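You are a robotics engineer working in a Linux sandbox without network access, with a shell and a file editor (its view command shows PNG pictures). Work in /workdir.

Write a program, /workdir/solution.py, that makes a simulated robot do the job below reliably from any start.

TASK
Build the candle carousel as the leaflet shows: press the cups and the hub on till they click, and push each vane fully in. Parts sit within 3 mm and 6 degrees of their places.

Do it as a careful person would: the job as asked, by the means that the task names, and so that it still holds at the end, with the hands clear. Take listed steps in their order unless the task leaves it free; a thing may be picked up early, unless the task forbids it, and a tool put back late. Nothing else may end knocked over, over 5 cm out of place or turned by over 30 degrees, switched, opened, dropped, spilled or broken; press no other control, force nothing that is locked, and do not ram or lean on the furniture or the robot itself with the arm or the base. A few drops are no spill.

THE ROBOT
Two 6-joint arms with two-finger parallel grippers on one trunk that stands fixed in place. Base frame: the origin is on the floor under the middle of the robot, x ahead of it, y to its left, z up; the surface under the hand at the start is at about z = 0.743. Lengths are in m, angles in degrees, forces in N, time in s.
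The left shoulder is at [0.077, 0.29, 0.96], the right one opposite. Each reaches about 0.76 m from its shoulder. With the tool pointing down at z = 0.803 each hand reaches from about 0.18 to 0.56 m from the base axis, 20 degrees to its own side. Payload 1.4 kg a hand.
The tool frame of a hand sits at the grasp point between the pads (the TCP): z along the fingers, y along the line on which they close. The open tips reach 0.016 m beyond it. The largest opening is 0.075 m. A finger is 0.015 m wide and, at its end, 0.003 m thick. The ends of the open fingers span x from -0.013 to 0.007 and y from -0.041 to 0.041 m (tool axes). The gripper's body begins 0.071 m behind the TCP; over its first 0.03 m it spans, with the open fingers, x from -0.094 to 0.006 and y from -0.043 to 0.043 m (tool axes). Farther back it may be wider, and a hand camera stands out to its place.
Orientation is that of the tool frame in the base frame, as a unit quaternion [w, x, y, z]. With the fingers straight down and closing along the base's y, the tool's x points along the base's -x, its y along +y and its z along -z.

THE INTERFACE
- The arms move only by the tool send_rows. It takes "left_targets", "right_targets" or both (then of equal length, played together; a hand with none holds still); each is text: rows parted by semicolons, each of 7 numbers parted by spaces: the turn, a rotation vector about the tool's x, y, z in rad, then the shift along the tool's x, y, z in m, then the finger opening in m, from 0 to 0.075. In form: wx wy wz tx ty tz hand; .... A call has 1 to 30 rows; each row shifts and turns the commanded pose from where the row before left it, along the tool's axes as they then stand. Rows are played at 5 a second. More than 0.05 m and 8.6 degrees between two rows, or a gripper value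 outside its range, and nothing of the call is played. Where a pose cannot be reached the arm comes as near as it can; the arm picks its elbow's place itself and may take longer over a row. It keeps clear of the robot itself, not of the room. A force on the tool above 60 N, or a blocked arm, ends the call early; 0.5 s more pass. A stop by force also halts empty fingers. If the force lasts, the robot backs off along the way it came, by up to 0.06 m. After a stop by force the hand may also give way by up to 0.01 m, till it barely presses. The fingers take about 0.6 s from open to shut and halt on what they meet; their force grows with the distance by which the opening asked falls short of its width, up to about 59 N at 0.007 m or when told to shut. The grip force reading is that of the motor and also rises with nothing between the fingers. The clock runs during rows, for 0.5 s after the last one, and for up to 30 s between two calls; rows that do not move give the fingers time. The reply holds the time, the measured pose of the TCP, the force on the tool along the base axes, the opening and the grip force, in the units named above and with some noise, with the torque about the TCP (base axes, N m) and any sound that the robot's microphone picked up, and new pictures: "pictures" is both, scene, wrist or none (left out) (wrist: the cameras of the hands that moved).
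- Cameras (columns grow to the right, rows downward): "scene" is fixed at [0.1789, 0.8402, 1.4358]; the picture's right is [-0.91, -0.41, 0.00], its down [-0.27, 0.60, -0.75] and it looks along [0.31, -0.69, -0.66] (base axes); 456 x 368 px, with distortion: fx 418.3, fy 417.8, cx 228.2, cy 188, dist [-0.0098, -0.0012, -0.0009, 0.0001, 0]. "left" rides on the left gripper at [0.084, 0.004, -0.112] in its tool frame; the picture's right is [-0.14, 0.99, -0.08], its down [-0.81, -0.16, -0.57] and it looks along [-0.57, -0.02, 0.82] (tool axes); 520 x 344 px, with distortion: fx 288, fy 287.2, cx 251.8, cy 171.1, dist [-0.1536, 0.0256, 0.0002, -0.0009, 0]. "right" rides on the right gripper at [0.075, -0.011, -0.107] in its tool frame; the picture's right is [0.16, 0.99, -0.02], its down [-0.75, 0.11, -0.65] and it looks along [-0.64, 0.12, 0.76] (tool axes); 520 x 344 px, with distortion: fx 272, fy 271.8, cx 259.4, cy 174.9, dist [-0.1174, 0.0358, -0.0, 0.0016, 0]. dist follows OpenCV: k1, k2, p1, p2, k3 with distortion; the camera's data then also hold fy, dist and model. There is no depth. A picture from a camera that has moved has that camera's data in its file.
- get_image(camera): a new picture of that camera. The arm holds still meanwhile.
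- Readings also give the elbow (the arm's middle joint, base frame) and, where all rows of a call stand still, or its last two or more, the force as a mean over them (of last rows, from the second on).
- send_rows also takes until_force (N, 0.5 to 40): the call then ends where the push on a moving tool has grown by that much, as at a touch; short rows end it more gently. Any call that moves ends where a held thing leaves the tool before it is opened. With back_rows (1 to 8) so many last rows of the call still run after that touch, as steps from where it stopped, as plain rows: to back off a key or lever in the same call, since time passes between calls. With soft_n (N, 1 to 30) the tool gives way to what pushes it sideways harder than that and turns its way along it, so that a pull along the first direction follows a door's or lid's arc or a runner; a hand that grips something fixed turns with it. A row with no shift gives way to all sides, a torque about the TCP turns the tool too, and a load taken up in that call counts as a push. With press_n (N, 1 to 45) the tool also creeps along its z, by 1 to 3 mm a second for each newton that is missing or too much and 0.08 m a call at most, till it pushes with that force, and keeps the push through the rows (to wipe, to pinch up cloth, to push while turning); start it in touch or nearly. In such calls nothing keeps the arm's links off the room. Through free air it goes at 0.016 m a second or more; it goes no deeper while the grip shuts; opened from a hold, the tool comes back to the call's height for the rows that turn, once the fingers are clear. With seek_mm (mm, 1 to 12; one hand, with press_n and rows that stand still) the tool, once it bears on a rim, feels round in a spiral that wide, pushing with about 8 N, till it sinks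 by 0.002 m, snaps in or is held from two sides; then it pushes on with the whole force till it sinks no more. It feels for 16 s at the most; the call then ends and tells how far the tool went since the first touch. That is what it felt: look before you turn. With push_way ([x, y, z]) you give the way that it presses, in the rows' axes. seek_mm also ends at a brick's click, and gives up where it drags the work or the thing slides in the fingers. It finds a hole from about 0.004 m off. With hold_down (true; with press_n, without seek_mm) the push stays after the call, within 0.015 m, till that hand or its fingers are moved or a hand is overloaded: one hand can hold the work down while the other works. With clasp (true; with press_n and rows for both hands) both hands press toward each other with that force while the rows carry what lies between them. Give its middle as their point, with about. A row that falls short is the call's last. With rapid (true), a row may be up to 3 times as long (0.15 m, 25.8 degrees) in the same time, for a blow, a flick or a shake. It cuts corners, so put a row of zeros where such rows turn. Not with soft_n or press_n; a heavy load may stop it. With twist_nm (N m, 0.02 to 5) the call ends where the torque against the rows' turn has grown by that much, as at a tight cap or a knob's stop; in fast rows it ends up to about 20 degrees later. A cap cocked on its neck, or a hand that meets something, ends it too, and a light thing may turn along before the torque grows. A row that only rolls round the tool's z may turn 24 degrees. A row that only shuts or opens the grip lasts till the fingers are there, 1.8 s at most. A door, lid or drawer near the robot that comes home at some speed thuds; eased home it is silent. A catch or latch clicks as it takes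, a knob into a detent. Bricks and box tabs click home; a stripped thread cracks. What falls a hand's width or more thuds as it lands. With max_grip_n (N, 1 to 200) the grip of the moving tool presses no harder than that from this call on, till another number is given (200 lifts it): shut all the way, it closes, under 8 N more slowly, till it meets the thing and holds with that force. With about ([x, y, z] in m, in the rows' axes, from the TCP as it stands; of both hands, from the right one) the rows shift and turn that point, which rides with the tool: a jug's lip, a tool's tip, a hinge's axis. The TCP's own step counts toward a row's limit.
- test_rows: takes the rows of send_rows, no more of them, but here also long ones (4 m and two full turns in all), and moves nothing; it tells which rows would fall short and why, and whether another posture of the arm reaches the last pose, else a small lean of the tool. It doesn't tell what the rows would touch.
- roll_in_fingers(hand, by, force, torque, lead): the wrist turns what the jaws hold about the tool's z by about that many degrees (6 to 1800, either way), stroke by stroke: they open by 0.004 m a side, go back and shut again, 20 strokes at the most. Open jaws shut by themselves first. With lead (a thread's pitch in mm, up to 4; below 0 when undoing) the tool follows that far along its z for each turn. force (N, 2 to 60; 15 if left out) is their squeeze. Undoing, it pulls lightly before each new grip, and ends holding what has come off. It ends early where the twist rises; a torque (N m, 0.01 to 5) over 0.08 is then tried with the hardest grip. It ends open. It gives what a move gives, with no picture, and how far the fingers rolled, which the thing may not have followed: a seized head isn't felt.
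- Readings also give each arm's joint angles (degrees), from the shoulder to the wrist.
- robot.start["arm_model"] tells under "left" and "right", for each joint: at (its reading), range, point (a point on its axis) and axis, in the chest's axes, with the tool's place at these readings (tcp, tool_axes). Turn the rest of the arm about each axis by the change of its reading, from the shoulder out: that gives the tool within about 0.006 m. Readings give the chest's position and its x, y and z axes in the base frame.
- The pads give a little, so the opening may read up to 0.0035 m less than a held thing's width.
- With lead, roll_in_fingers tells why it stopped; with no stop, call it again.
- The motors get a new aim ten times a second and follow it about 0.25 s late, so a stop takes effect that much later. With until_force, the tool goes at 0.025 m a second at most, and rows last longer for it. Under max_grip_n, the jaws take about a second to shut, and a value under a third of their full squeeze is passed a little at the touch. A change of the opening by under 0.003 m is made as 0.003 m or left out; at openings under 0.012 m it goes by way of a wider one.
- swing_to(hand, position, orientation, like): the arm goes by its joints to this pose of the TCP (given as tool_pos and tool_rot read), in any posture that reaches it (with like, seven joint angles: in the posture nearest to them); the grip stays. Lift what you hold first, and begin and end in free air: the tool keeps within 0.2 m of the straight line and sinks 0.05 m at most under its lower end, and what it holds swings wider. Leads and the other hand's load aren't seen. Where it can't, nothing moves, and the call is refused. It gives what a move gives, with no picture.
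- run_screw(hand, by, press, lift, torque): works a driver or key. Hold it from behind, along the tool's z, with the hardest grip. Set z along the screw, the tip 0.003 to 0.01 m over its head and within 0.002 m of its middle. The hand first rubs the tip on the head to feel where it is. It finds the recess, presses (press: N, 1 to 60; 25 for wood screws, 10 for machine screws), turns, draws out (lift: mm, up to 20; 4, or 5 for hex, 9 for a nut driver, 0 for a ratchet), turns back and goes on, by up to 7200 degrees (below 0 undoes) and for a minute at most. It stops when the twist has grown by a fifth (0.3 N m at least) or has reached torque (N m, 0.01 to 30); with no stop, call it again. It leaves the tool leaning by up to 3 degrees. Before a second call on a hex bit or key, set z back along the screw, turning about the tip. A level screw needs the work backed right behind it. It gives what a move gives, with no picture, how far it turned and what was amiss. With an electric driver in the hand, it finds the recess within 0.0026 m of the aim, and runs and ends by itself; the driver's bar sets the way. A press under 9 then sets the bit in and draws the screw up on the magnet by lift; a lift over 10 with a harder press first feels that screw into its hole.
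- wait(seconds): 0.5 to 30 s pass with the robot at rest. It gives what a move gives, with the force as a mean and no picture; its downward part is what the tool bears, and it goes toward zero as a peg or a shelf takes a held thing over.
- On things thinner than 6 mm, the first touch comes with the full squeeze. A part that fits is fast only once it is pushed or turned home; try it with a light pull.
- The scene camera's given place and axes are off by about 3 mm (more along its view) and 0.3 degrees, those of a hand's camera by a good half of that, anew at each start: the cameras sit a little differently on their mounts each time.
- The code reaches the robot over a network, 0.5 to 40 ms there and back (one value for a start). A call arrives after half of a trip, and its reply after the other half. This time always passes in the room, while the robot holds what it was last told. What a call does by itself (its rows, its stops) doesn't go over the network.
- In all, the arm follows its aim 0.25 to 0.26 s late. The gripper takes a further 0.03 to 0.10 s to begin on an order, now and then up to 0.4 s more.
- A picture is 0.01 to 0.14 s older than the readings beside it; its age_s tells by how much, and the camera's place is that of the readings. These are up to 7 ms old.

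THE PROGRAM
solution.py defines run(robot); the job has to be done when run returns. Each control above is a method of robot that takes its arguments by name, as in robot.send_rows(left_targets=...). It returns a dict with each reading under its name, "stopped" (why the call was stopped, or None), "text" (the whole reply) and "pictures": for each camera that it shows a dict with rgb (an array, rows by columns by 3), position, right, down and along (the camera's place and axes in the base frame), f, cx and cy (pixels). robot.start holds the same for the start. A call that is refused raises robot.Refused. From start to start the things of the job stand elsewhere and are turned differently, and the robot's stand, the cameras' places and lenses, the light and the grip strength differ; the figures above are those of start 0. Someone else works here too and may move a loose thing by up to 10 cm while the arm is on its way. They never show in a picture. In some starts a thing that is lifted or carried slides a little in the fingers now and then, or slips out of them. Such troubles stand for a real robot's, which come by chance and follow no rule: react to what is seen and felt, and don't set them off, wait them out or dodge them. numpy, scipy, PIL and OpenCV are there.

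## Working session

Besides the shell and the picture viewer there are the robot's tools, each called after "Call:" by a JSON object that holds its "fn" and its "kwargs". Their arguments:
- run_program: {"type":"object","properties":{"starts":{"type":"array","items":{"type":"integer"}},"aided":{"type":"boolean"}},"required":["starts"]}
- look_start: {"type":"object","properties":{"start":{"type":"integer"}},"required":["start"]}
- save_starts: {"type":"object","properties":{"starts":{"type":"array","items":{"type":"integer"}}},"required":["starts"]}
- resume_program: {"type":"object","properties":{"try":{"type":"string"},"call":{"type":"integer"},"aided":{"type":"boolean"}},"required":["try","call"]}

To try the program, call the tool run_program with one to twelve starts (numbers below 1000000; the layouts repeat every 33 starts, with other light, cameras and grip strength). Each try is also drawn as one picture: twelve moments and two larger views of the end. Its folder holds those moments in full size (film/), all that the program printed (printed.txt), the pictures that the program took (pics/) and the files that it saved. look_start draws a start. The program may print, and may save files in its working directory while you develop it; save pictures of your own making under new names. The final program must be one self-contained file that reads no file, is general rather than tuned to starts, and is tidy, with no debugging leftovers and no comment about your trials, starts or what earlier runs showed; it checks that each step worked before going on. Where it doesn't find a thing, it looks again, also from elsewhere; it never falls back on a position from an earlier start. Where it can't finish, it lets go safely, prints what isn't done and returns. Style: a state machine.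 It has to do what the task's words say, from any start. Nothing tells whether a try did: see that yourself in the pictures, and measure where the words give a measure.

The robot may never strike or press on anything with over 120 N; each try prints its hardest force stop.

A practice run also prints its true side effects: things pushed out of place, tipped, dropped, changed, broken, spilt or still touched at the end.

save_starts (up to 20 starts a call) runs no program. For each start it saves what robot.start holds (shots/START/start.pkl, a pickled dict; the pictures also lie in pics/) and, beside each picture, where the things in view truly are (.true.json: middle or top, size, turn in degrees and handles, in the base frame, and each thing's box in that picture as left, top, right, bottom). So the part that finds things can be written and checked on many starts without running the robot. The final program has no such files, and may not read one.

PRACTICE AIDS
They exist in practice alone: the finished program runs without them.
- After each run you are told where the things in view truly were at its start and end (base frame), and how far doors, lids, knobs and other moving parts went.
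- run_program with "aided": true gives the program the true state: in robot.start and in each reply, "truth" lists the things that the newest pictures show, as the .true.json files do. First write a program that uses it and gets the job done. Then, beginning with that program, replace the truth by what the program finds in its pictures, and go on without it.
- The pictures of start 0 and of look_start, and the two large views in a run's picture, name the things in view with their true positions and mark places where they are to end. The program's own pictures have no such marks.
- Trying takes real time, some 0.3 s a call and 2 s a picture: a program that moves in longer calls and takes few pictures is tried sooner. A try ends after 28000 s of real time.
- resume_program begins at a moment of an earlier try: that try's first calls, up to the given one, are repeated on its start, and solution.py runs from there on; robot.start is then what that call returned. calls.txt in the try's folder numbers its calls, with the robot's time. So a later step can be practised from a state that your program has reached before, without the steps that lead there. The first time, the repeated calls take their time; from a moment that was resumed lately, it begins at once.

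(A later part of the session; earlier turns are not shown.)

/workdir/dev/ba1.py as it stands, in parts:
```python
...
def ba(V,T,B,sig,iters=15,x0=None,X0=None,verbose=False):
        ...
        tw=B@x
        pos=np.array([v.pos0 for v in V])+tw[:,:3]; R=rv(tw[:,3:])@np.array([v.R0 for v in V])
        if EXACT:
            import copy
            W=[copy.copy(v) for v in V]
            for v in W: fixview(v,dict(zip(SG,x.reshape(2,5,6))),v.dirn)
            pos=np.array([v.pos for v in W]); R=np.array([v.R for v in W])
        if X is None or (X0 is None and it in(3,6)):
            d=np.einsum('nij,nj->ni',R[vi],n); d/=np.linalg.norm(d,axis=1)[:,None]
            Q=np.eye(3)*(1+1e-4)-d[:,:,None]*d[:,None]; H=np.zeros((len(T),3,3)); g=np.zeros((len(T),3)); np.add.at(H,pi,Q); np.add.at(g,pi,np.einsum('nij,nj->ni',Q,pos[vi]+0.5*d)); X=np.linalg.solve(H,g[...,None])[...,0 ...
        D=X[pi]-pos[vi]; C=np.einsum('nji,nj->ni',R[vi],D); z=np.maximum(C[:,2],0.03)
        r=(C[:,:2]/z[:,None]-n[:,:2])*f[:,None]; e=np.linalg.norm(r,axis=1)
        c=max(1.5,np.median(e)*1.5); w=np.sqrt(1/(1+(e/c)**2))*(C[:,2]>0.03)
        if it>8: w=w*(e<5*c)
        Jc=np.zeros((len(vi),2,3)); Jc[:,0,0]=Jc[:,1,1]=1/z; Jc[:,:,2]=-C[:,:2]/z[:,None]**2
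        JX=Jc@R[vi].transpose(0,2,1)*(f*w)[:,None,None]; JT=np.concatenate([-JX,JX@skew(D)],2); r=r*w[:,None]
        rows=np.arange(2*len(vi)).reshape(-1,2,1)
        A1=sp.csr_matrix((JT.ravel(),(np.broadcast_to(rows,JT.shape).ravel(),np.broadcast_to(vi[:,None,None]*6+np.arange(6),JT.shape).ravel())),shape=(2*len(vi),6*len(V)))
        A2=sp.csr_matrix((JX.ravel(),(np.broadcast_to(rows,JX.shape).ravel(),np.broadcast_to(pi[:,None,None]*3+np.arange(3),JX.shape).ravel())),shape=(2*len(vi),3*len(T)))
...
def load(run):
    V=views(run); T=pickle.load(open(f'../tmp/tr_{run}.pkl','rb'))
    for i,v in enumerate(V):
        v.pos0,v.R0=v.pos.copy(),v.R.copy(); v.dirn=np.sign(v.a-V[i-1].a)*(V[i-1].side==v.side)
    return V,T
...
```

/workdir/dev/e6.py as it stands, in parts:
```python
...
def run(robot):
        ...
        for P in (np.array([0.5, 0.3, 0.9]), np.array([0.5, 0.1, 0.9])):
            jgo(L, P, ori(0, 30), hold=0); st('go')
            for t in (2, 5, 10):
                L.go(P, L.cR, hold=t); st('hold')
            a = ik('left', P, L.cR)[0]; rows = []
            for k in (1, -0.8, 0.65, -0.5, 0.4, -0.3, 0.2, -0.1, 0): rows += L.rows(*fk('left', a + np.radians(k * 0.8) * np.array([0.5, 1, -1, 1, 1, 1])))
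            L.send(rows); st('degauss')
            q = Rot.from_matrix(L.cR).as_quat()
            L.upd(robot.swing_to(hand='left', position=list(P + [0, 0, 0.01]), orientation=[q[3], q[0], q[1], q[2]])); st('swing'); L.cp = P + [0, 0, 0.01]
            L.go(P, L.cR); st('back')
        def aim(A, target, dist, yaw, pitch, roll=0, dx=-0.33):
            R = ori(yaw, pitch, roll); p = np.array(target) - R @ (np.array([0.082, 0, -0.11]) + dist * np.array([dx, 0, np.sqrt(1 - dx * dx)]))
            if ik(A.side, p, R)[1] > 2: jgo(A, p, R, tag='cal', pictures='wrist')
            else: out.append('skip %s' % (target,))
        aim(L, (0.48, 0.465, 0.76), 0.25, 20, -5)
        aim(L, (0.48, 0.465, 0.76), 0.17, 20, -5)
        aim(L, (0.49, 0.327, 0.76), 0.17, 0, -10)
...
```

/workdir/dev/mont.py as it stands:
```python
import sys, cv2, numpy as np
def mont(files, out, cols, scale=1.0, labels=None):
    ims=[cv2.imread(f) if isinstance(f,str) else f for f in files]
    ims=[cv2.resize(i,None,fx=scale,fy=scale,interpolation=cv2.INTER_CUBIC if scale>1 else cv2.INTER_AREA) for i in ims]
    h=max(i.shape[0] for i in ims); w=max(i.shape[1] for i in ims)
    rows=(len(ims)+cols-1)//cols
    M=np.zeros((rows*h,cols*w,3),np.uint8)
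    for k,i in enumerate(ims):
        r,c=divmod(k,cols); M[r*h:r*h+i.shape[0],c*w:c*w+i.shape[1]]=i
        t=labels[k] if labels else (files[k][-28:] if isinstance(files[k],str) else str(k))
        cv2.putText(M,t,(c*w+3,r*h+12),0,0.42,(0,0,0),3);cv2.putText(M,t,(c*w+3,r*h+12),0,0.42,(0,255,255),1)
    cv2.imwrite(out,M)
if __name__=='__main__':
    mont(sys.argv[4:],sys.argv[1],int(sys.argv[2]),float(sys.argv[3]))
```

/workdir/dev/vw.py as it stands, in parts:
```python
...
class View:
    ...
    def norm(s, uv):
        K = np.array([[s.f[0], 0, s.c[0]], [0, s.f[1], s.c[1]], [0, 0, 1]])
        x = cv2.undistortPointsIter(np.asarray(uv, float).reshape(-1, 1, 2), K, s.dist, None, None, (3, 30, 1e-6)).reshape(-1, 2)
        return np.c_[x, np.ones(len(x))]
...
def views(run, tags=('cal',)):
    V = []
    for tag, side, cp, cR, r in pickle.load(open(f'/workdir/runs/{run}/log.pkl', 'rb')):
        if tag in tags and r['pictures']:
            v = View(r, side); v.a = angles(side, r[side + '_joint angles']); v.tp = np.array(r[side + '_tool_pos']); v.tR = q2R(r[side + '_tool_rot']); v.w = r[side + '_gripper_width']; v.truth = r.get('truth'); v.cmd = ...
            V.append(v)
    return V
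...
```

View /workdir/tmp/b.png

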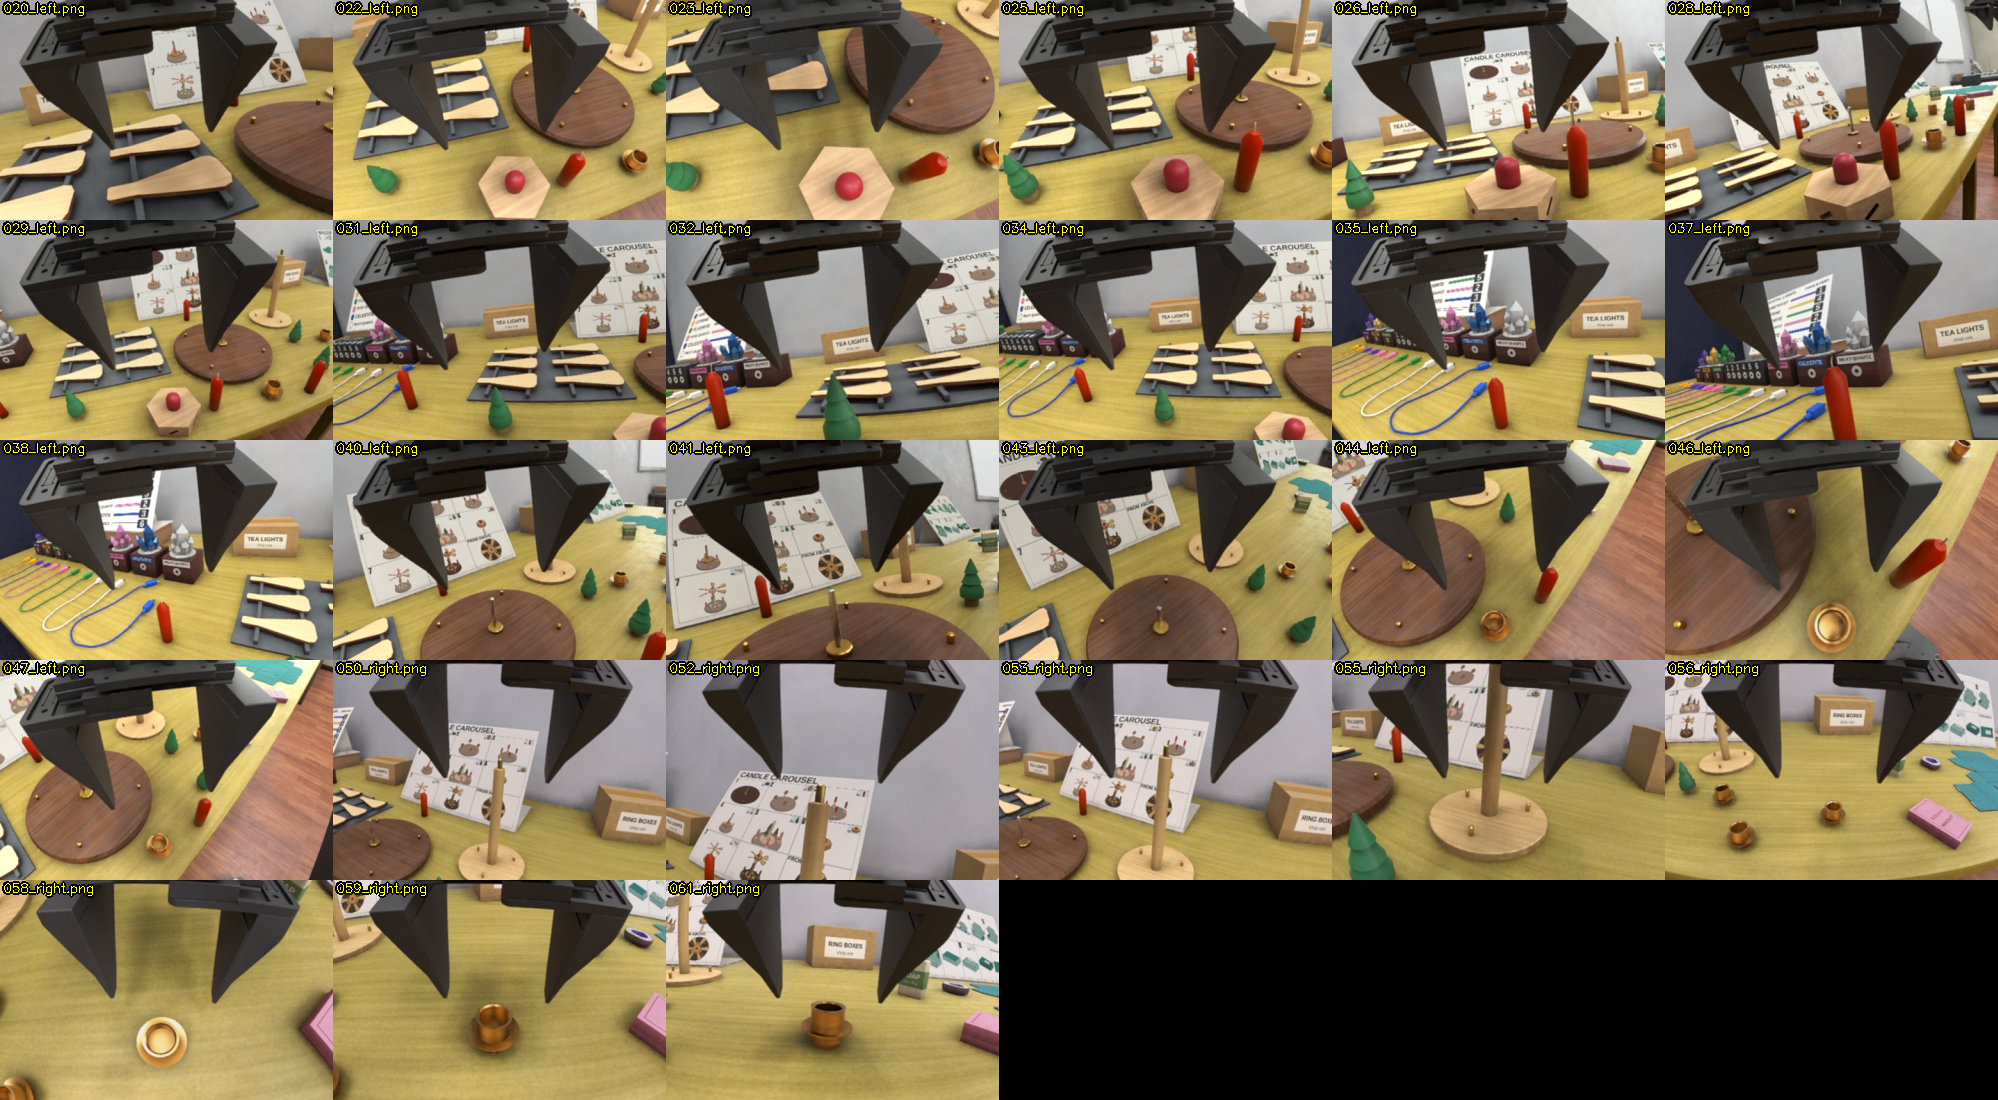

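```bash
mkdir -p /workdir/src && cd /workdir/src && cat > a_kin.py <<'E'
"""Build the candle carousel in the leaflet's order: cups, candles, spindle, firs, hub, vanes."""
import itertools

import cv2
import numpy as np
from scipy import ndimage, sparse
from scipy.sparse.csgraph import connected_components
from scipy.spatial.transform import Rotation

# ---------------------------------------------------------------------------
# Poses are 4 x 4 matrices; lengths are in metres, angles in radians.
# ---------------------------------------------------------------------------

MM = 1e-3
DEG = np.pi / 180
EX, EY, EZ = np.eye(3)


def pose(place=(0, 0, 0), rotvec=(0, 0, 0)):
    T = np.eye(4)
    T[:3, :3] = cv2.Rodrigues(np.array(rotvec, float))[0]
    T[:3, 3] = place
    return T


def turn(axis, angle):
    return pose(rotvec=axis * angle)


def inverse(T):
    return np.linalg.inv(T)


def carry(T, points):
    return np.asarray(points, float) @ T[:3, :3].T + T[:3, 3]


def rotvec_of(T):
    return Rotation.from_matrix(T[:3, :3]).as_rotvec()


def nudged(T, shift=(0, 0, 0), rotvec=(0, 0, 0)):
    """T shifted, and turned about its own origin, both in the axes of its parent frame."""
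    out = pose(T[:3, 3] + shift, rotvec)
    out[:3, :3] = out[:3, :3] @ T[:3, :3]
    return out


def between(A, B, share):
    return nudged(A, share * (B[:3, 3] - A[:3, 3]), share * rotvec_of(B @ inverse(A)))


def length(v):
    return np.linalg.norm(v, axis=-1)


def unit(v):
    return v / np.maximum(length(v), 1e-12)[..., None]


def heading(v):
    return np.arctan2(v[1], v[0])


def wrap(angle, period=2 * np.pi):
    return (angle + period / 2) % period - period / 2


def tilt_of(T):
    return np.arccos(np.clip(T[2, 2], -1, 1))


def ring(angles, radius=1.0, height=0.0):
    angles = np.asarray(angles, float)
    return np.stack([radius * np.cos(angles), radius * np.sin(angles), height + 0 * angles], -1)


def hand_pose(place, yaw, pitch, roll=0.0):
    """The tool at place, its fingers swung by pitch from straight down toward the heading yaw."""
    return pose(place, EZ * yaw) @ turn(EY, np.pi - pitch) @ turn(EZ, roll)


# ---------------------------------------------------------------------------
# Kinematics. Both arms are alike; a posture is six angles, counted from the
# one with the upper arm upright and all the rest pointing ahead.
# ---------------------------------------------------------------------------

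SIDES = {"left": 1.0, "right": -1.0}
JOINT_AXES = (2, 1, 1, 1, 2, 0)
LINKS = np.array([(0.02, 0, 0), (0, 0, 0.264), (0.245, 0, 0.06), (0.074, 0, 0), (0.0353, 0, 0), (0.131, 0, -0.044)])
JOINT_LOW = np.array([-100, -60, -88, -88, -88, -118]) * DEG
JOINT_HIGH = np.array([100, 118, 80, 88, 88, 118]) * DEG
FLANGE = turn(EY, np.pi / 2)
LINK_MASSES = (0.0, 1.47, 0.98, 0.47, 0.4, 0.7)
MASS_CENTRES = np.array([(0, 0, 0), (0, 0, 0.132), (0.122, 0, 0.03), (0.052, 0, 0.05), (0.035, 0, 0), (0.04, 0, -0.004)])


def shoulder(side):
    return np.array([0.06, 0.3 * SIDES[side], 0.96])


def link_frames(side, angles):
    """The frames of the six links and of the tool, for one posture or a stack of them."""
    angles = np.asarray(angles, float)
    frames = np.zeros(angles.shape[:-1] + (7, 4, 4))
    T, offset = np.eye(4), shoulder(side)
    for j, axis in enumerate(JOINT_AXES):
        u, v = (axis + 1) % 3, (axis + 2) % 3
        step = np.zeros(angles.shape[:-1] + (4, 4))
        step[..., axis, axis] = step[..., 3, 3] = 1
        step[..., u, u] = step[..., v, v] = np.cos(angles[..., j])
        step[..., v, u] = np.sin(angles[..., j])
        step[..., u, v] = -step[..., v, u]
        step[..., :3, 3] = offset
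        T = frames[..., j, :, :] = T @ step
        offset = LINKS[j]
    frames[..., 6, :, :] = T @ pose(offset) @ FLANGE
    return frames


def tool_at(side, angles):
    return link_frames(side, angles)[..., 6, :, :]


def posture_for(side, T):
    """The posture that puts the tool at T, and how far (an angle) it is from the arm's limits."""
    wrist = carry(T, (-0.044, 0, -0.1663)) - shoulder(side)
    base = heading(wrist)
    M = turn(EZ, -base) @ T @ FLANGE.T
    slope = np.arctan2(-M[2, 0], M[0, 0])
    out = length(wrist[:2]) - LINKS[0, 0] - LINKS[3, 0] * np.cos(slope)
    up = wrist[2] + LINKS[3, 0] * np.sin(slope)
    upper, fore, span = length(LINKS[1]), length(LINKS[2]), np.hypot(out, up)
    bend = np.arccos(np.clip((span ** 2 - upper ** 2 - fore ** 2) / (2 * upper * fore), -1, 1))
    lift = np.arctan2(out, up) - np.arctan2(fore * np.sin(bend), upper + fore * np.cos(bend))
    elbow = bend - np.arctan2(LINKS[2, 0], LINKS[2, 2])
    angles = np.array([base, lift, elbow, slope - lift - elbow,
                       np.arcsin(np.clip(M[1, 0], -1, 1)), np.arctan2(-M[1, 2], M[1, 1])])
    stretch = (upper + fore - span - 4 * MM) * 0.5 * DEG / MM
    return angles, min((angles - JOINT_LOW).min(), (JOINT_HIGH - angles).min(), stretch)


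def gravity_torques(side, angles):
    frames = link_frames(side, angles)
    centres = np.einsum("jab,jb->ja", frames[:6, :3, :3], MASS_CENTRES) + frames[:6, :3, 3]
    levers = centres[None] - frames[:6, None, :3, 3]
    moments = np.einsum("jk,jka->ja", np.triu(np.tile(LINK_MASSES, (6, 1))), levers)
    return (np.cross(moments, -9.81 * EZ) * frames[np.arange(6), :3, JOINT_AXES]).sum(1)


class Calibration:
    """How an arm's true pose differs from the one that its motors tell.

    The rows of values: joint offsets; sag for each N m of gravity; play that gravity takes up; play
    that the last motion takes up; shift and tilt of the arm's base; shift and tilt of its camera.
    """

    USUAL = np.array([[0, 0, 0, 0, 0, 0], [0, 0.05, 0.05, 0.35, 0.45, 0.4], [0, 0, 0, 0.2, 0.07, 0.05],
                      [0.135, 0.015, 0.01, 0.01, 0.04, 0.025], [0] * 6, [0] * 6]) * DEG
    SPREAD = np.array([[0.4 * DEG, 0.4 * DEG, 0.4 * DEG, 4 * DEG, 3 * DEG, 4 * DEG],
                       np.array([0.001, 0.015, 0.02, 0.1, 0.15, 0.1]) * DEG,
                       np.array([0.001, 0.001, 0.001, 0.1, 0.05, 0.07]) * DEG,
                       np.array([0.03, 0.015, 0.01, 0.015, 0.02, 0.02]) * DEG,
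                       [2.5 * MM] * 3 + [0.15 * DEG] * 3, [2 * MM] * 3 + [0.2 * DEG] * 3])
    HOME = np.array([0, 3, 14, 73, 0, 0]) * DEG

    def __init__(self, side):
        self.side = side
        self.values = self.USUAL.copy()

    def _base(self):
        """The readings are about right with the arm at home, whatever the joints' offsets are."""
        drift = tool_at(self.side, [self.HOME, self.HOME + self.values[0]])[:, :3, 3]
        centre = shoulder(self.side)
        return pose(centre + drift[0] - drift[1] + self.values[4, :3], self.values[4, 3:]) @ pose(-centre)

    def _causes(self, angles, play):
        torques = gravity_torques(self.side, angles)
        return np.array([np.ones(6), torques, np.tanh(torques / 0.05), -play * np.ones(6)])

    def correction(self, angles, play):
        """The motion that takes the hand from where it is read to where it truly is."""
        bent = angles + (self._causes(angles, play) * self.values[:4]).sum(0)
        read, true = tool_at(self.side, [angles, bent])
        return self._base() @ true @ inverse(read)

    def mount(self):
        return pose(self.values[5, :3], self.values[5, 3:])

    def motor_angles(self, T, play=0.0):
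        true = posture_for(self.side, inverse(self._base()) @ T)[0]
        return true - (self._causes(true - self.values[0], play) * self.values[:4]).sum(0)

    def camera_jacobian(self, angles, play, camera):
        """The camera's shift and turn (6 rows) for a change of each of the values (36 columns)."""
        def twists(posture, point):
            frames = link_frames(self.side, posture + self.values[0])
            axes = frames[np.arange(6), :3, JOINT_AXES]
            point = frames[6, :3, 3] if point is None else point
            return np.r_[np.cross(axes, point - frames[:6, :3, 3]).T, axes.T]

        joints = twists(angles, carry(inverse(self._base()), camera[:3, 3]))
        blocks = [joints * cause for cause in self._causes(angles, play)]
        blocks[0][:3] -= twists(self.HOME, None)[:3]
        base = np.eye(6)
        base[:3, 3:] = np.cross(np.eye(3), camera[:3, 3] - shoulder(self.side)).T
        return np.hstack(blocks + [base, np.kron(np.eye(2), camera[:3, :3])])
E
cat > b_view.py <<'E'


# ---------------------------------------------------------------------------
# Pictures, and the calibration of the arms from them.
# ---------------------------------------------------------------------------

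FINGER_TIP = np.array([(7, 0, 16), (7, 2.5, 16), (-2, 0, 16), (-2, 2.5, 16), (6, 0.5, -8), (6, 6.5, -8), (-21, 0.5, -8), (-21, 6.5, -8)]) * MM
FINGER_ROOT = np.array([(6, 0.5, -8), (6, 6.5, -8), (-21, 0.5, -8), (-50, 2, -45), (-94, 3, -66), (3, 2, -70),
                        (3, 26.5, -70), (3, 24.5, -56), (-94, 26, -70)]) * MM
PALM = np.array(list(itertools.product((-94, 6), (-44, 44), (-67, -140)))) * MM


class View:
    """A picture from a hand's camera, with the true poses of camera and tool."""

    def __init__(self, picture, arm):
        self.rgb = np.ascontiguousarray(picture["rgb"], np.uint8)
        self.focal = np.array([picture["f"], picture.get("fy", picture["f"])], float)
        self.centre = np.array([picture["cx"], picture["cy"]], float)
        self.dist = np.array(picture.get("dist", np.zeros(5)), float)
        axes = Rotation.from_matrix(np.transpose([picture["right"], picture["down"], picture["along"]]))
        self.read_camera = pose(picture["position"], axes.as_rotvec())
        self.read_tool, self.angles, self.play = arm.read_tool, arm.angles, arm.play
        self.width, self.calibration = arm.width, arm.calibration
        self.colour = cv2.GaussianBlur(self.rgb.astype(np.float32), (0, 0), 0.7)
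        self.locate()
        self.free = self._beside_hand()

    def locate(self):
        correction = self.calibration.correction(self.angles, self.play)
        self.tool = correction @ self.read_tool
        self.camera = correction @ self.read_camera @ self.calibration.mount()
        self.eye = self.camera[:3, 3]

    def _beside_hand(self):
        """For each pixel, how many pixels away the hand itself or the picture's border is."""
        mask = np.zeros(self.rgb.shape[:2], np.uint8)
        mask[1:-1, 1:-1] = 1
        solids = [(piece + EY * self.width / 2) * (1, way, 1) for piece in (FINGER_TIP, FINGER_ROOT) for way in (1, -1)]
        for corners in solids + [PALM]:
            points = (corners[:, None] + corners[None]).reshape(-1, 3) / 2
            cv2.fillConvexPoly(mask, cv2.convexHull(np.round(self.project(carry(self.tool, points))).astype(np.int32)), 0)
        return cv2.distanceTransform(mask, cv2.DIST_L2, 3)

    def project(self, points):
        local = (np.asarray(points) - self.eye) @ self.camera[:3, :3]
        flat = local[..., :2] / np.maximum(local[..., 2:], MM)
        r2 = np.minimum((flat * flat).sum(-1, keepdims=True), 3.0)
        k1, k2, p1, p2, _ = self.dist
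        near = np.clip(flat, -2, 2)
        skew = 2 * near[..., :1] * near[..., 1:] * (p1, p2) + (r2 + 2 * near * near) * (p2, p1)
        return (flat * (1 + k1 * r2 + k2 * r2 * r2) + skew) * self.focal + self.centre

    def flatten(self, pixels):
        """Pixels as points of an ideal picture, one unit ahead of the camera."""
        K = np.array([[self.focal[0], 0, self.centre[0]], [0, self.focal[1], self.centre[1]], [0, 0, 1]])
        pixels = np.array(pixels, float).reshape(-1, 1, 2)
        flat = cv2.undistortPointsIter(pixels, K, self.dist, None, None, (3, 30, 1e-6)).reshape(-1, 2)
        return np.c_[flat, np.ones(len(flat))]

    def rays(self, pixels):
        return unit(self.flatten(pixels) @ self.camera[:3, :3].T)

    def on_level(self, pixels, height):
        rays = self.rays(pixels)
        return self.eye + rays * (height - self.eye[2]) / rays[:, 2:]


def sample(image, pixels):
    """The image's values at any array of pixel places; zero outside it."""
    flat = np.clip(pixels, -9, 9999).reshape(-1, 2).astype(np.float32)
    count = len(flat)
    grid = np.zeros((count // 256 + 1, 256, 2), np.float32)
    grid.reshape(-1, 2)[:count] = flat
    values = cv2.remap(image, grid, None, cv2.INTER_LINEAR)
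    return values.reshape((-1,) + image.shape[2:])[:count].reshape(pixels.shape[:-1] + image.shape[2:])


def feature_tracks(views):
    """Sightings of marks that several views show: view, mark, ideal picture point and weight of each."""
    sift = cv2.SIFT_create(nfeatures=800, contrastThreshold=0.015, enable_precise_upscale=True)
    flats, codes, weights = [], [], []
    for view in views:
        keys, code = sift.detectAndCompute(cv2.cvtColor(view.rgb, cv2.COLOR_RGB2GRAY), (view.free > 10).astype(np.uint8))
        if len(keys) < 2:
            keys, code = [cv2.KeyPoint(0, 0, 1)] * 2, np.ones((2, 128), np.float32)
        flats.append(view.flatten([key.pt for key in keys]))
        codes.append(np.sqrt(code / code.sum(1, keepdims=True)))
        weights.append(np.array([view.focal[0] / (0.3 + 0.05 * key.size) for key in keys]))
    first = np.cumsum([0] + [len(flat) for flat in flats])
    links = [np.zeros((0, 2), int)]
    for i, j in itertools.combinations(range(len(views)), 2):
        likeness = codes[i] @ codes[j].T
        best = likeness.argmax(1)
        gaps = np.sqrt(np.maximum(2 - 2 * np.partition(likeness, -2, 1)[:, -2:], 0))
        a = np.flatnonzero((likeness.argmax(0)[best] == np.arange(len(best))) & (gaps[:, 1] < 0.8 * gaps[:, 0]))
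        along_i = unit(flats[i][a] @ views[i].camera[:3, :3].T)
        along_j = unit(flats[j][best[a]] @ views[j].camera[:3, :3].T)
        seen = unit(views[i].eye - views[j].eye + along_i[:, None] * np.geomspace(0.12, 3, 60)[:, None])
        a = a[(seen * along_j[:, None]).sum(2).max(1) > np.cos(11 * DEG)]
        if len(a) < 10:
            continue
        agree = cv2.findEssentialMat(flats[i][a, :2].copy(), flats[j][best[a], :2].copy(), np.eye(3), cv2.RANSAC, 0.99, 0.004)[1]
        if agree is not None and agree.sum() >= 9:
            a = a[agree.ravel() > 0]
            links.append(np.c_[first[i] + a, first[j] + best[a]])
    links = np.concatenate(links)
    mark = connected_components(sparse.coo_matrix((np.ones(len(links)), links.T), shape=(first[-1],) * 2), directed=False)[1]
    owner = np.repeat(np.arange(len(views)), np.diff(first))
    _, pair, repeats = np.unique(mark * len(views) + owner, return_inverse=True, return_counts=True)
    keep = repeats[pair] == 1
    keep &= np.bincount(mark, keep)[mark] >= 3
    return owner[keep], np.unique(mark[keep], return_inverse=True)[1], np.concatenate(flats)[keep], np.concatenate(weights)[keep]


def calibrate(views, calibrations):
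    """Bundle adjustment of both arms' calibrations. Gives the well-seen marks and the typical misfit."""
    owner, mark, flat, weight = feature_tracks(views)
    if len(mark) < 100:
        return np.zeros((0, 3)), np.inf
    gather = sparse.csr_matrix((np.ones(len(mark)), (mark, np.arange(len(mark)))))

    def per_mark(values):
        return (gather @ values.reshape(len(mark), -1)).reshape((-1,) + values.shape[1:])

    spread = np.tile(Calibration.SPREAD.ravel(), len(calibrations))
    trust = np.ones(len(mark))
    for step in range(24):
        cameras = np.array([view.camera for view in views])[owner]
        axes, eyes = cameras[:, :3, :3], cameras[:, :3, 3]
        if step in (0, 3, 6, 10):
            rays = unit(np.einsum("nij,nj->ni", axes, flat))
            across = (np.eye(3) * 1.0001 - rays[:, :, None] * rays[:, None]) * (0.03 + trust)[:, None, None]
            marks = np.linalg.solve(per_mark(across), per_mark(across @ (eyes + 0.5 * rays)[..., None]))[..., 0]
        sight = marks[mark] - eyes
        local = np.einsum("nji,nj->ni", axes, sight)
        depth = np.maximum(local[:, 2:], 0.03)
        miss = (local[:, :2] / depth - flat[:, :2]) * weight[:, None]
        error = length(miss)
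        tolerance = max(1.5, 1.5 * np.median(error), 30 * 0.7 ** step)
        trust = (local[:, 2] > 0.03) * ((error < 4 * tolerance) | (step < 12)) / (1 + (error / tolerance) ** 2)
        lens = np.concatenate([np.eye(2) / depth[..., None], -(local[:, :2] / depth ** 2)[..., None]], 2)
        by_mark = lens @ axes.transpose(0, 2, 1) * (weight * np.sqrt(trust))[:, None, None]
        twists = np.zeros((len(views), 6, len(spread)))
        for i, view in enumerate(views):
            k = 36 * calibrations.index(view.calibration)
            twists[i, :, k:k + 36] = view.calibration.camera_jacobian(view.angles, view.play, view.camera)
        by_value = np.concatenate([-by_mark, np.cross(by_mark, sight[:, None])], 2) @ (twists * spread)[owner]
        miss = (miss * np.sqrt(trust)[:, None])[..., None]
        back = by_mark.transpose(0, 2, 1)
        looseness = np.linalg.inv(per_mark(back @ by_mark) + 30 * np.eye(3))
        coupling, pull = per_mark(back @ by_value), per_mark(back @ miss)
        solved = (looseness @ coupling).reshape(-1, len(spread))
        rows = by_value.reshape(-1, len(spread))
        unusual = np.concatenate([(c.values - c.USUAL).ravel() for c in calibrations]) / spread
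        change = -np.linalg.solve(rows.T @ rows - coupling.reshape(solved.shape).T @ solved + 4 * np.eye(len(spread)),
                                  rows.T @ miss.ravel() - solved.T @ pull.ravel() + 4 * unusual)
        marks -= (looseness @ (pull + (coupling @ change)[..., None]))[..., 0]
        for calibration, values in zip(calibrations, (change * spread).reshape(-1, 6, 6)):
            calibration.values += values
        for view in views:
            view.locate()
    sure = (per_mark((trust > 0.3) * 1.0) >= 4) & (np.trace(looseness, axis1=1, axis2=2) < (4 * MM) ** 2)
    return marks[sure], np.median(error)
E
cat > ../dev/lib.py <<'E'
import glob, pickle, sys, time, json
for f in sorted(glob.glob('/workdir/src/*.py')): exec(compile(open(f).read(), f, 'exec'))
from mont import mont
np.set_printoptions(precision=2, suppress=True, linewidth=200)
class FakeArm: pass
def read_tool(r, side):
    q = r[side + '_tool_rot']; return pose(r[side + '_tool_pos'], Rotation.from_quat(q[1:] + q[:1]).as_rotvec())
def old_views(run, cals, tags=('cal',)):
    V = []; prev = {s: np.zeros(6) for s in SIDES}
    for tag, side, cp, cR, r in pickle.load(open(f'/workdir/runs/{run}/log.pkl', 'rb')):
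        if side is None or side + '_tool_pos' not in r: continue
        a = FakeArm(); a.read_tool = read_tool(r, side); a.angles = posture_for(side, a.read_tool)[0]; a.play = np.clip((a.angles - prev[side]) / 0.005, -1, 1); prev[side] = a.angles
        if tag in tags and r['pictures']:
            a.width = r[side + '_gripper_width']; a.calibration = cals[side]
            v = View(r['pictures'][side], a); v.truth = r.get('truth'); v.side = side; V.append(v)
    return V
def truth(s): return json.load(open(f'/workdir/shots/{s}/pics/000_scene.true.json'))['things']
def plane_image(v, origin, right, up, x0, x1, y0, y1, res, grid=None):
    X, Y = np.meshgrid(np.arange(x0, x1, res), np.arange(y1, y0, -res))
    uv = v.project(origin + X[..., None] * right + Y[..., None] * up).astype(np.float32)
    im = cv2.remap(v.rgb, uv, None, cv2.INTER_CUBIC)[..., ::-1].copy()
    if grid:
        for x in np.arange(np.ceil(x0 / grid), x1 / grid):
            for y in np.arange(np.ceil(y0 / grid), y1 / grid):
                cv2.circle(im, (int(round((x * grid - x0) / res)), int(round((y1 - y * grid) / res))), 2 if x == 0 or y == 0 else 1, (255, 255, 0) if (x % 2 == 0 and y % 2 == 0) else (255, 0, 0), -1)
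    return im
E
cd ../dev && cat > t4.py <<'E'
from lib import *
out={}
for s in (0,4,7):
    for sub in (slice(0,None,3),slice(1,None,3),slice(None)):
        cals={k:Calibration(k) for k in SIDES}; V=old_views(f'007_start{s}',cals)[sub]
        if s==4 and len(V)==80: V+=old_views('009_start4',cals)
        t=time.time(); m,e=calibrate(V,list(cals.values()))
        print(s,len(V),'%.1fs'%(time.time()-t),len(m),'%.2f'%e,*[(c.values[0]/DEG,c.values[4,:3]/MM,c.values[5,:3]/MM) for c in cals.values()][1:])
    for c in cals.values(): print('    ',c.values[0]/DEG,c.values[4,:3]/MM,c.values[4,3:]/DEG,c.values[5,:3]/MM)
    out[s]={k:c.values for k,c in cals.items()}
pickle.dump(out,open('../tmp/cal2.pkl','wb'))
E
python3 t4.py | sed 's/array//g'
```

```text
0 27 3.6s 216 0.69 (([-0.03,  0.28, -0.47, -2.1 ,  0.15,  1.84]), ([0.06, 0.99, 0.44]), ([1.64, 0.7 , 1.13]))
0 27 3.9s 227 0.73 (([-0.07,  0.04, -0.21, -2.32,  0.13,  1.73]), ([0.41, 1.21, 0.38]), ([1.32, 0.01, 1.63]))
0 80 23.5s 701 1.10 (([-0.06,  0.26, -0.49, -2.08,  0.16,  1.73]), ([0.34, 0.55, 0.7 ]), ([1.5 , 0.45, 1.11]))
     [-0.03  0.3  -0.11 -0.35  0.05 -4.47] [-0.34 -0.55 -0.7 ] [-0.05  0.   -0.01] [ 1.61  1.18 -0.03]
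     [-0.06  0.26 -0.49 -2.08  0.16  1.73] [0.34 0.55 0.7 ] [ 0.07 -0.   -0.  ] [1.5  0.45 1.11]
4 27 3.5s 226 0.66 (([-0.35, -0.17,  0.02,  2.56,  1.14, -4.14]), ([ 0.74,  0.08, -1.04]), ([ 0.93, -0.63, -1.21]))
4 27 3.7s 314 0.72 (([-0.25, -0.21, -0.04,  2.59,  1.1 , -4.23]), ([0.04, 0.2 , 0.7 ]), ([ 0.56, -1.79, -0.34]))
4 107 35.3s 913 1.46 (([-0.32, -0.2 , -0.09,  2.78,  1.13, -4.23]), ([0.32, 0.09, 0.34]), ([ 0.68, -1.19, -1.04]))
     [ 0.21 -0.16  0.23 -2.85 -0.77  0.09] [-0.33 -0.09 -0.34] [ 0.11 -0.14  0.03] [2.38 1.9  1.43]
     [-0.32 -0.2  -0.09  2.78  1.13 -4.23] [0.32 0.09 0.34] [-0.09  0.14 -0.04] [ 0.68 -1.19 -1.04]
7 27 4.3s 354 0.77 (([ 0.16,  0.18, -0.5 , -0.1 , -1.23,  0.41]), ([-0.46,  0.09, -0.03]), ([ 1.38,  0.79, -0.65]))
7 27 3.7s 370 0.71 (([ 0.2 ,  0.38, -0.44, -0.26, -1.25,  0.6 ]), ([-0.34,  0.06, -0.29]), ([ 1.2,  1.3, -2.3]))
7 80 24.6s 754 1.12 (([ 0.19,  0.39, -0.35, -0.21, -1.2 ,  0.55]), ([-0.58, -0.03, -0.98]), ([ 1.2 ,  1.02, -1.15]))
     [-0.02 -0.24 -0.33 -3.84 -0.42 -1.73] [0.58 0.07 0.98] [-0.04  0.3  -0.01] [ 1.21 -0.28  2.05]
     [ 0.19  0.39 -0.35 -0.21 -1.2   0.55] [-0.58 -0.03 -0.98] [ 0.   -0.3   0.03] [ 1.2   1.02 -1.15]
```

```bash
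cd /workdir && ls -la . src dev tmp && ls runs | head -50
```

```text
.:
total 48
drwxr-xr-x  9 agent agent 4096 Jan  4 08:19 .
drwxr-xr-x 22 root  root  4096 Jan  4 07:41 ..
drwxr-xr-x  2 agent agent 4096 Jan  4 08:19 dev
drwxr-xr-x  2 agent agent 4096 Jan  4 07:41 pics
drwxr-xr-x 11 agent agent 4096 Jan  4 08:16 runs
drwxr-xr-x 35 agent agent 4096 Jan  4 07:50 shots
-rw-r--r--  1 agent agent 7194 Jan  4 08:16 solution.py
drwxr-xr-x  2 agent agent 4096 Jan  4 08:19 src
drwxr-xr-x  3 agent agent 4096 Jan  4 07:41 start0
drwxr-xr-x  2 agent agent 4096 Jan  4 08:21 tmp

dev:
total 100
drwxr-xr-x 2 agent agent 4096 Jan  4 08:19 .
drwxr-xr-x 9 agent agent 4096 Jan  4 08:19 ..
-rw-r--r-- 1 agent agent 1815 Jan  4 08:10 ba0.py
-rw-r--r-- 1 agent agent 5062 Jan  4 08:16 ba1.py
-rw-r--r-- 1 agent agent 3917 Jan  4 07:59 base.py
-rw-r--r-- 1 agent agent  339 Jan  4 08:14 cal_save.py
-rw-r--r-- 1 agent agent  654 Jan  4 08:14 calu.py
-rw-r--r-- 1 agent agent 1177 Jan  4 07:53 e1.py
-rw-r--r-- 1 agent agent 1761 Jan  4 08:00 e2.py
-rw-r--r-- 1 agent agent 1135 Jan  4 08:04 e3.py
-rw-r--r-- 1 agent agent 3182 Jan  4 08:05 e4.py
-rw-r--r-- 1 agent agent 1099 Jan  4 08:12 e5.py
-rw-r--r-- 1 agent agent 3277 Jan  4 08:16 e6.py
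-rw-r--r-- 1 agent agent  591 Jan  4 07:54 kin0.py
-rw-r--r-- 1 agent agent 1473 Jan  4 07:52 lay.py
-rw-r--r-- 1 agent agent 1776 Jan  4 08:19 lib.py
-rw-r--r-- 1 agent agent  835 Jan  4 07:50 mont.py
-rw-r--r-- 1 agent agent  292 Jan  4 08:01 mr.py
-rw-r--r-- 1 agent agent  512 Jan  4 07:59 reach.py
-rw-r--r-- 1 agent agent  780 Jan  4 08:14 t1.py
-rw-r--r-- 1 agent agent  577 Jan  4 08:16 t2.py
-rw-r--r-- 1 agent agent 1756 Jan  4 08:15 t3.py
-rw-r--r-- 1 agent agent  671 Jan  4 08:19 t4.py
-rw-r--r-- 1 agent agent 3504 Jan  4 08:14 vw.py

src:
total 32
drwxr-xr-x 2 agent agent 4096 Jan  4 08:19 .
drwxr-xr-x 9 agent agent 4096 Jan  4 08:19 ..
-rw-r--r-- 1 agent agent 8289 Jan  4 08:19 a_kin.py
-rw-r--r-- 1 agent agent 9480 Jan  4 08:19 b_view.py

tmp:
total 7144
drwxr-xr-x 2 agent agent    4096 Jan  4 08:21 .
drwxr-xr-x 9 agent agent    4096 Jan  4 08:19 ..
-rw-r--r-- 1 agent agent 2991769 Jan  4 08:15 a.png
-rw-r--r-- 1 agent agent 3018794 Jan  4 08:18 b.png
-rw-r--r-- 1 agent agent    1795 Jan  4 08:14 cal.pkl
-rw-r--r-- 1 agent agent    2101 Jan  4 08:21 cal2.pkl
-rw-r--r-- 1 agent agent  431890 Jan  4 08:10 tr_007_start0.pkl
-rw-r--r-- 1 agent agent  432982 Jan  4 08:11 tr_007_start4.pkl
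-rw-r--r-- 1 agent agent  412770 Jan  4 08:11 tr_007_start7.pkl
002_start1
004_start0
005_start0
006_start0
007_start0
007_start4
007_start7
008_start7
009_start4
```

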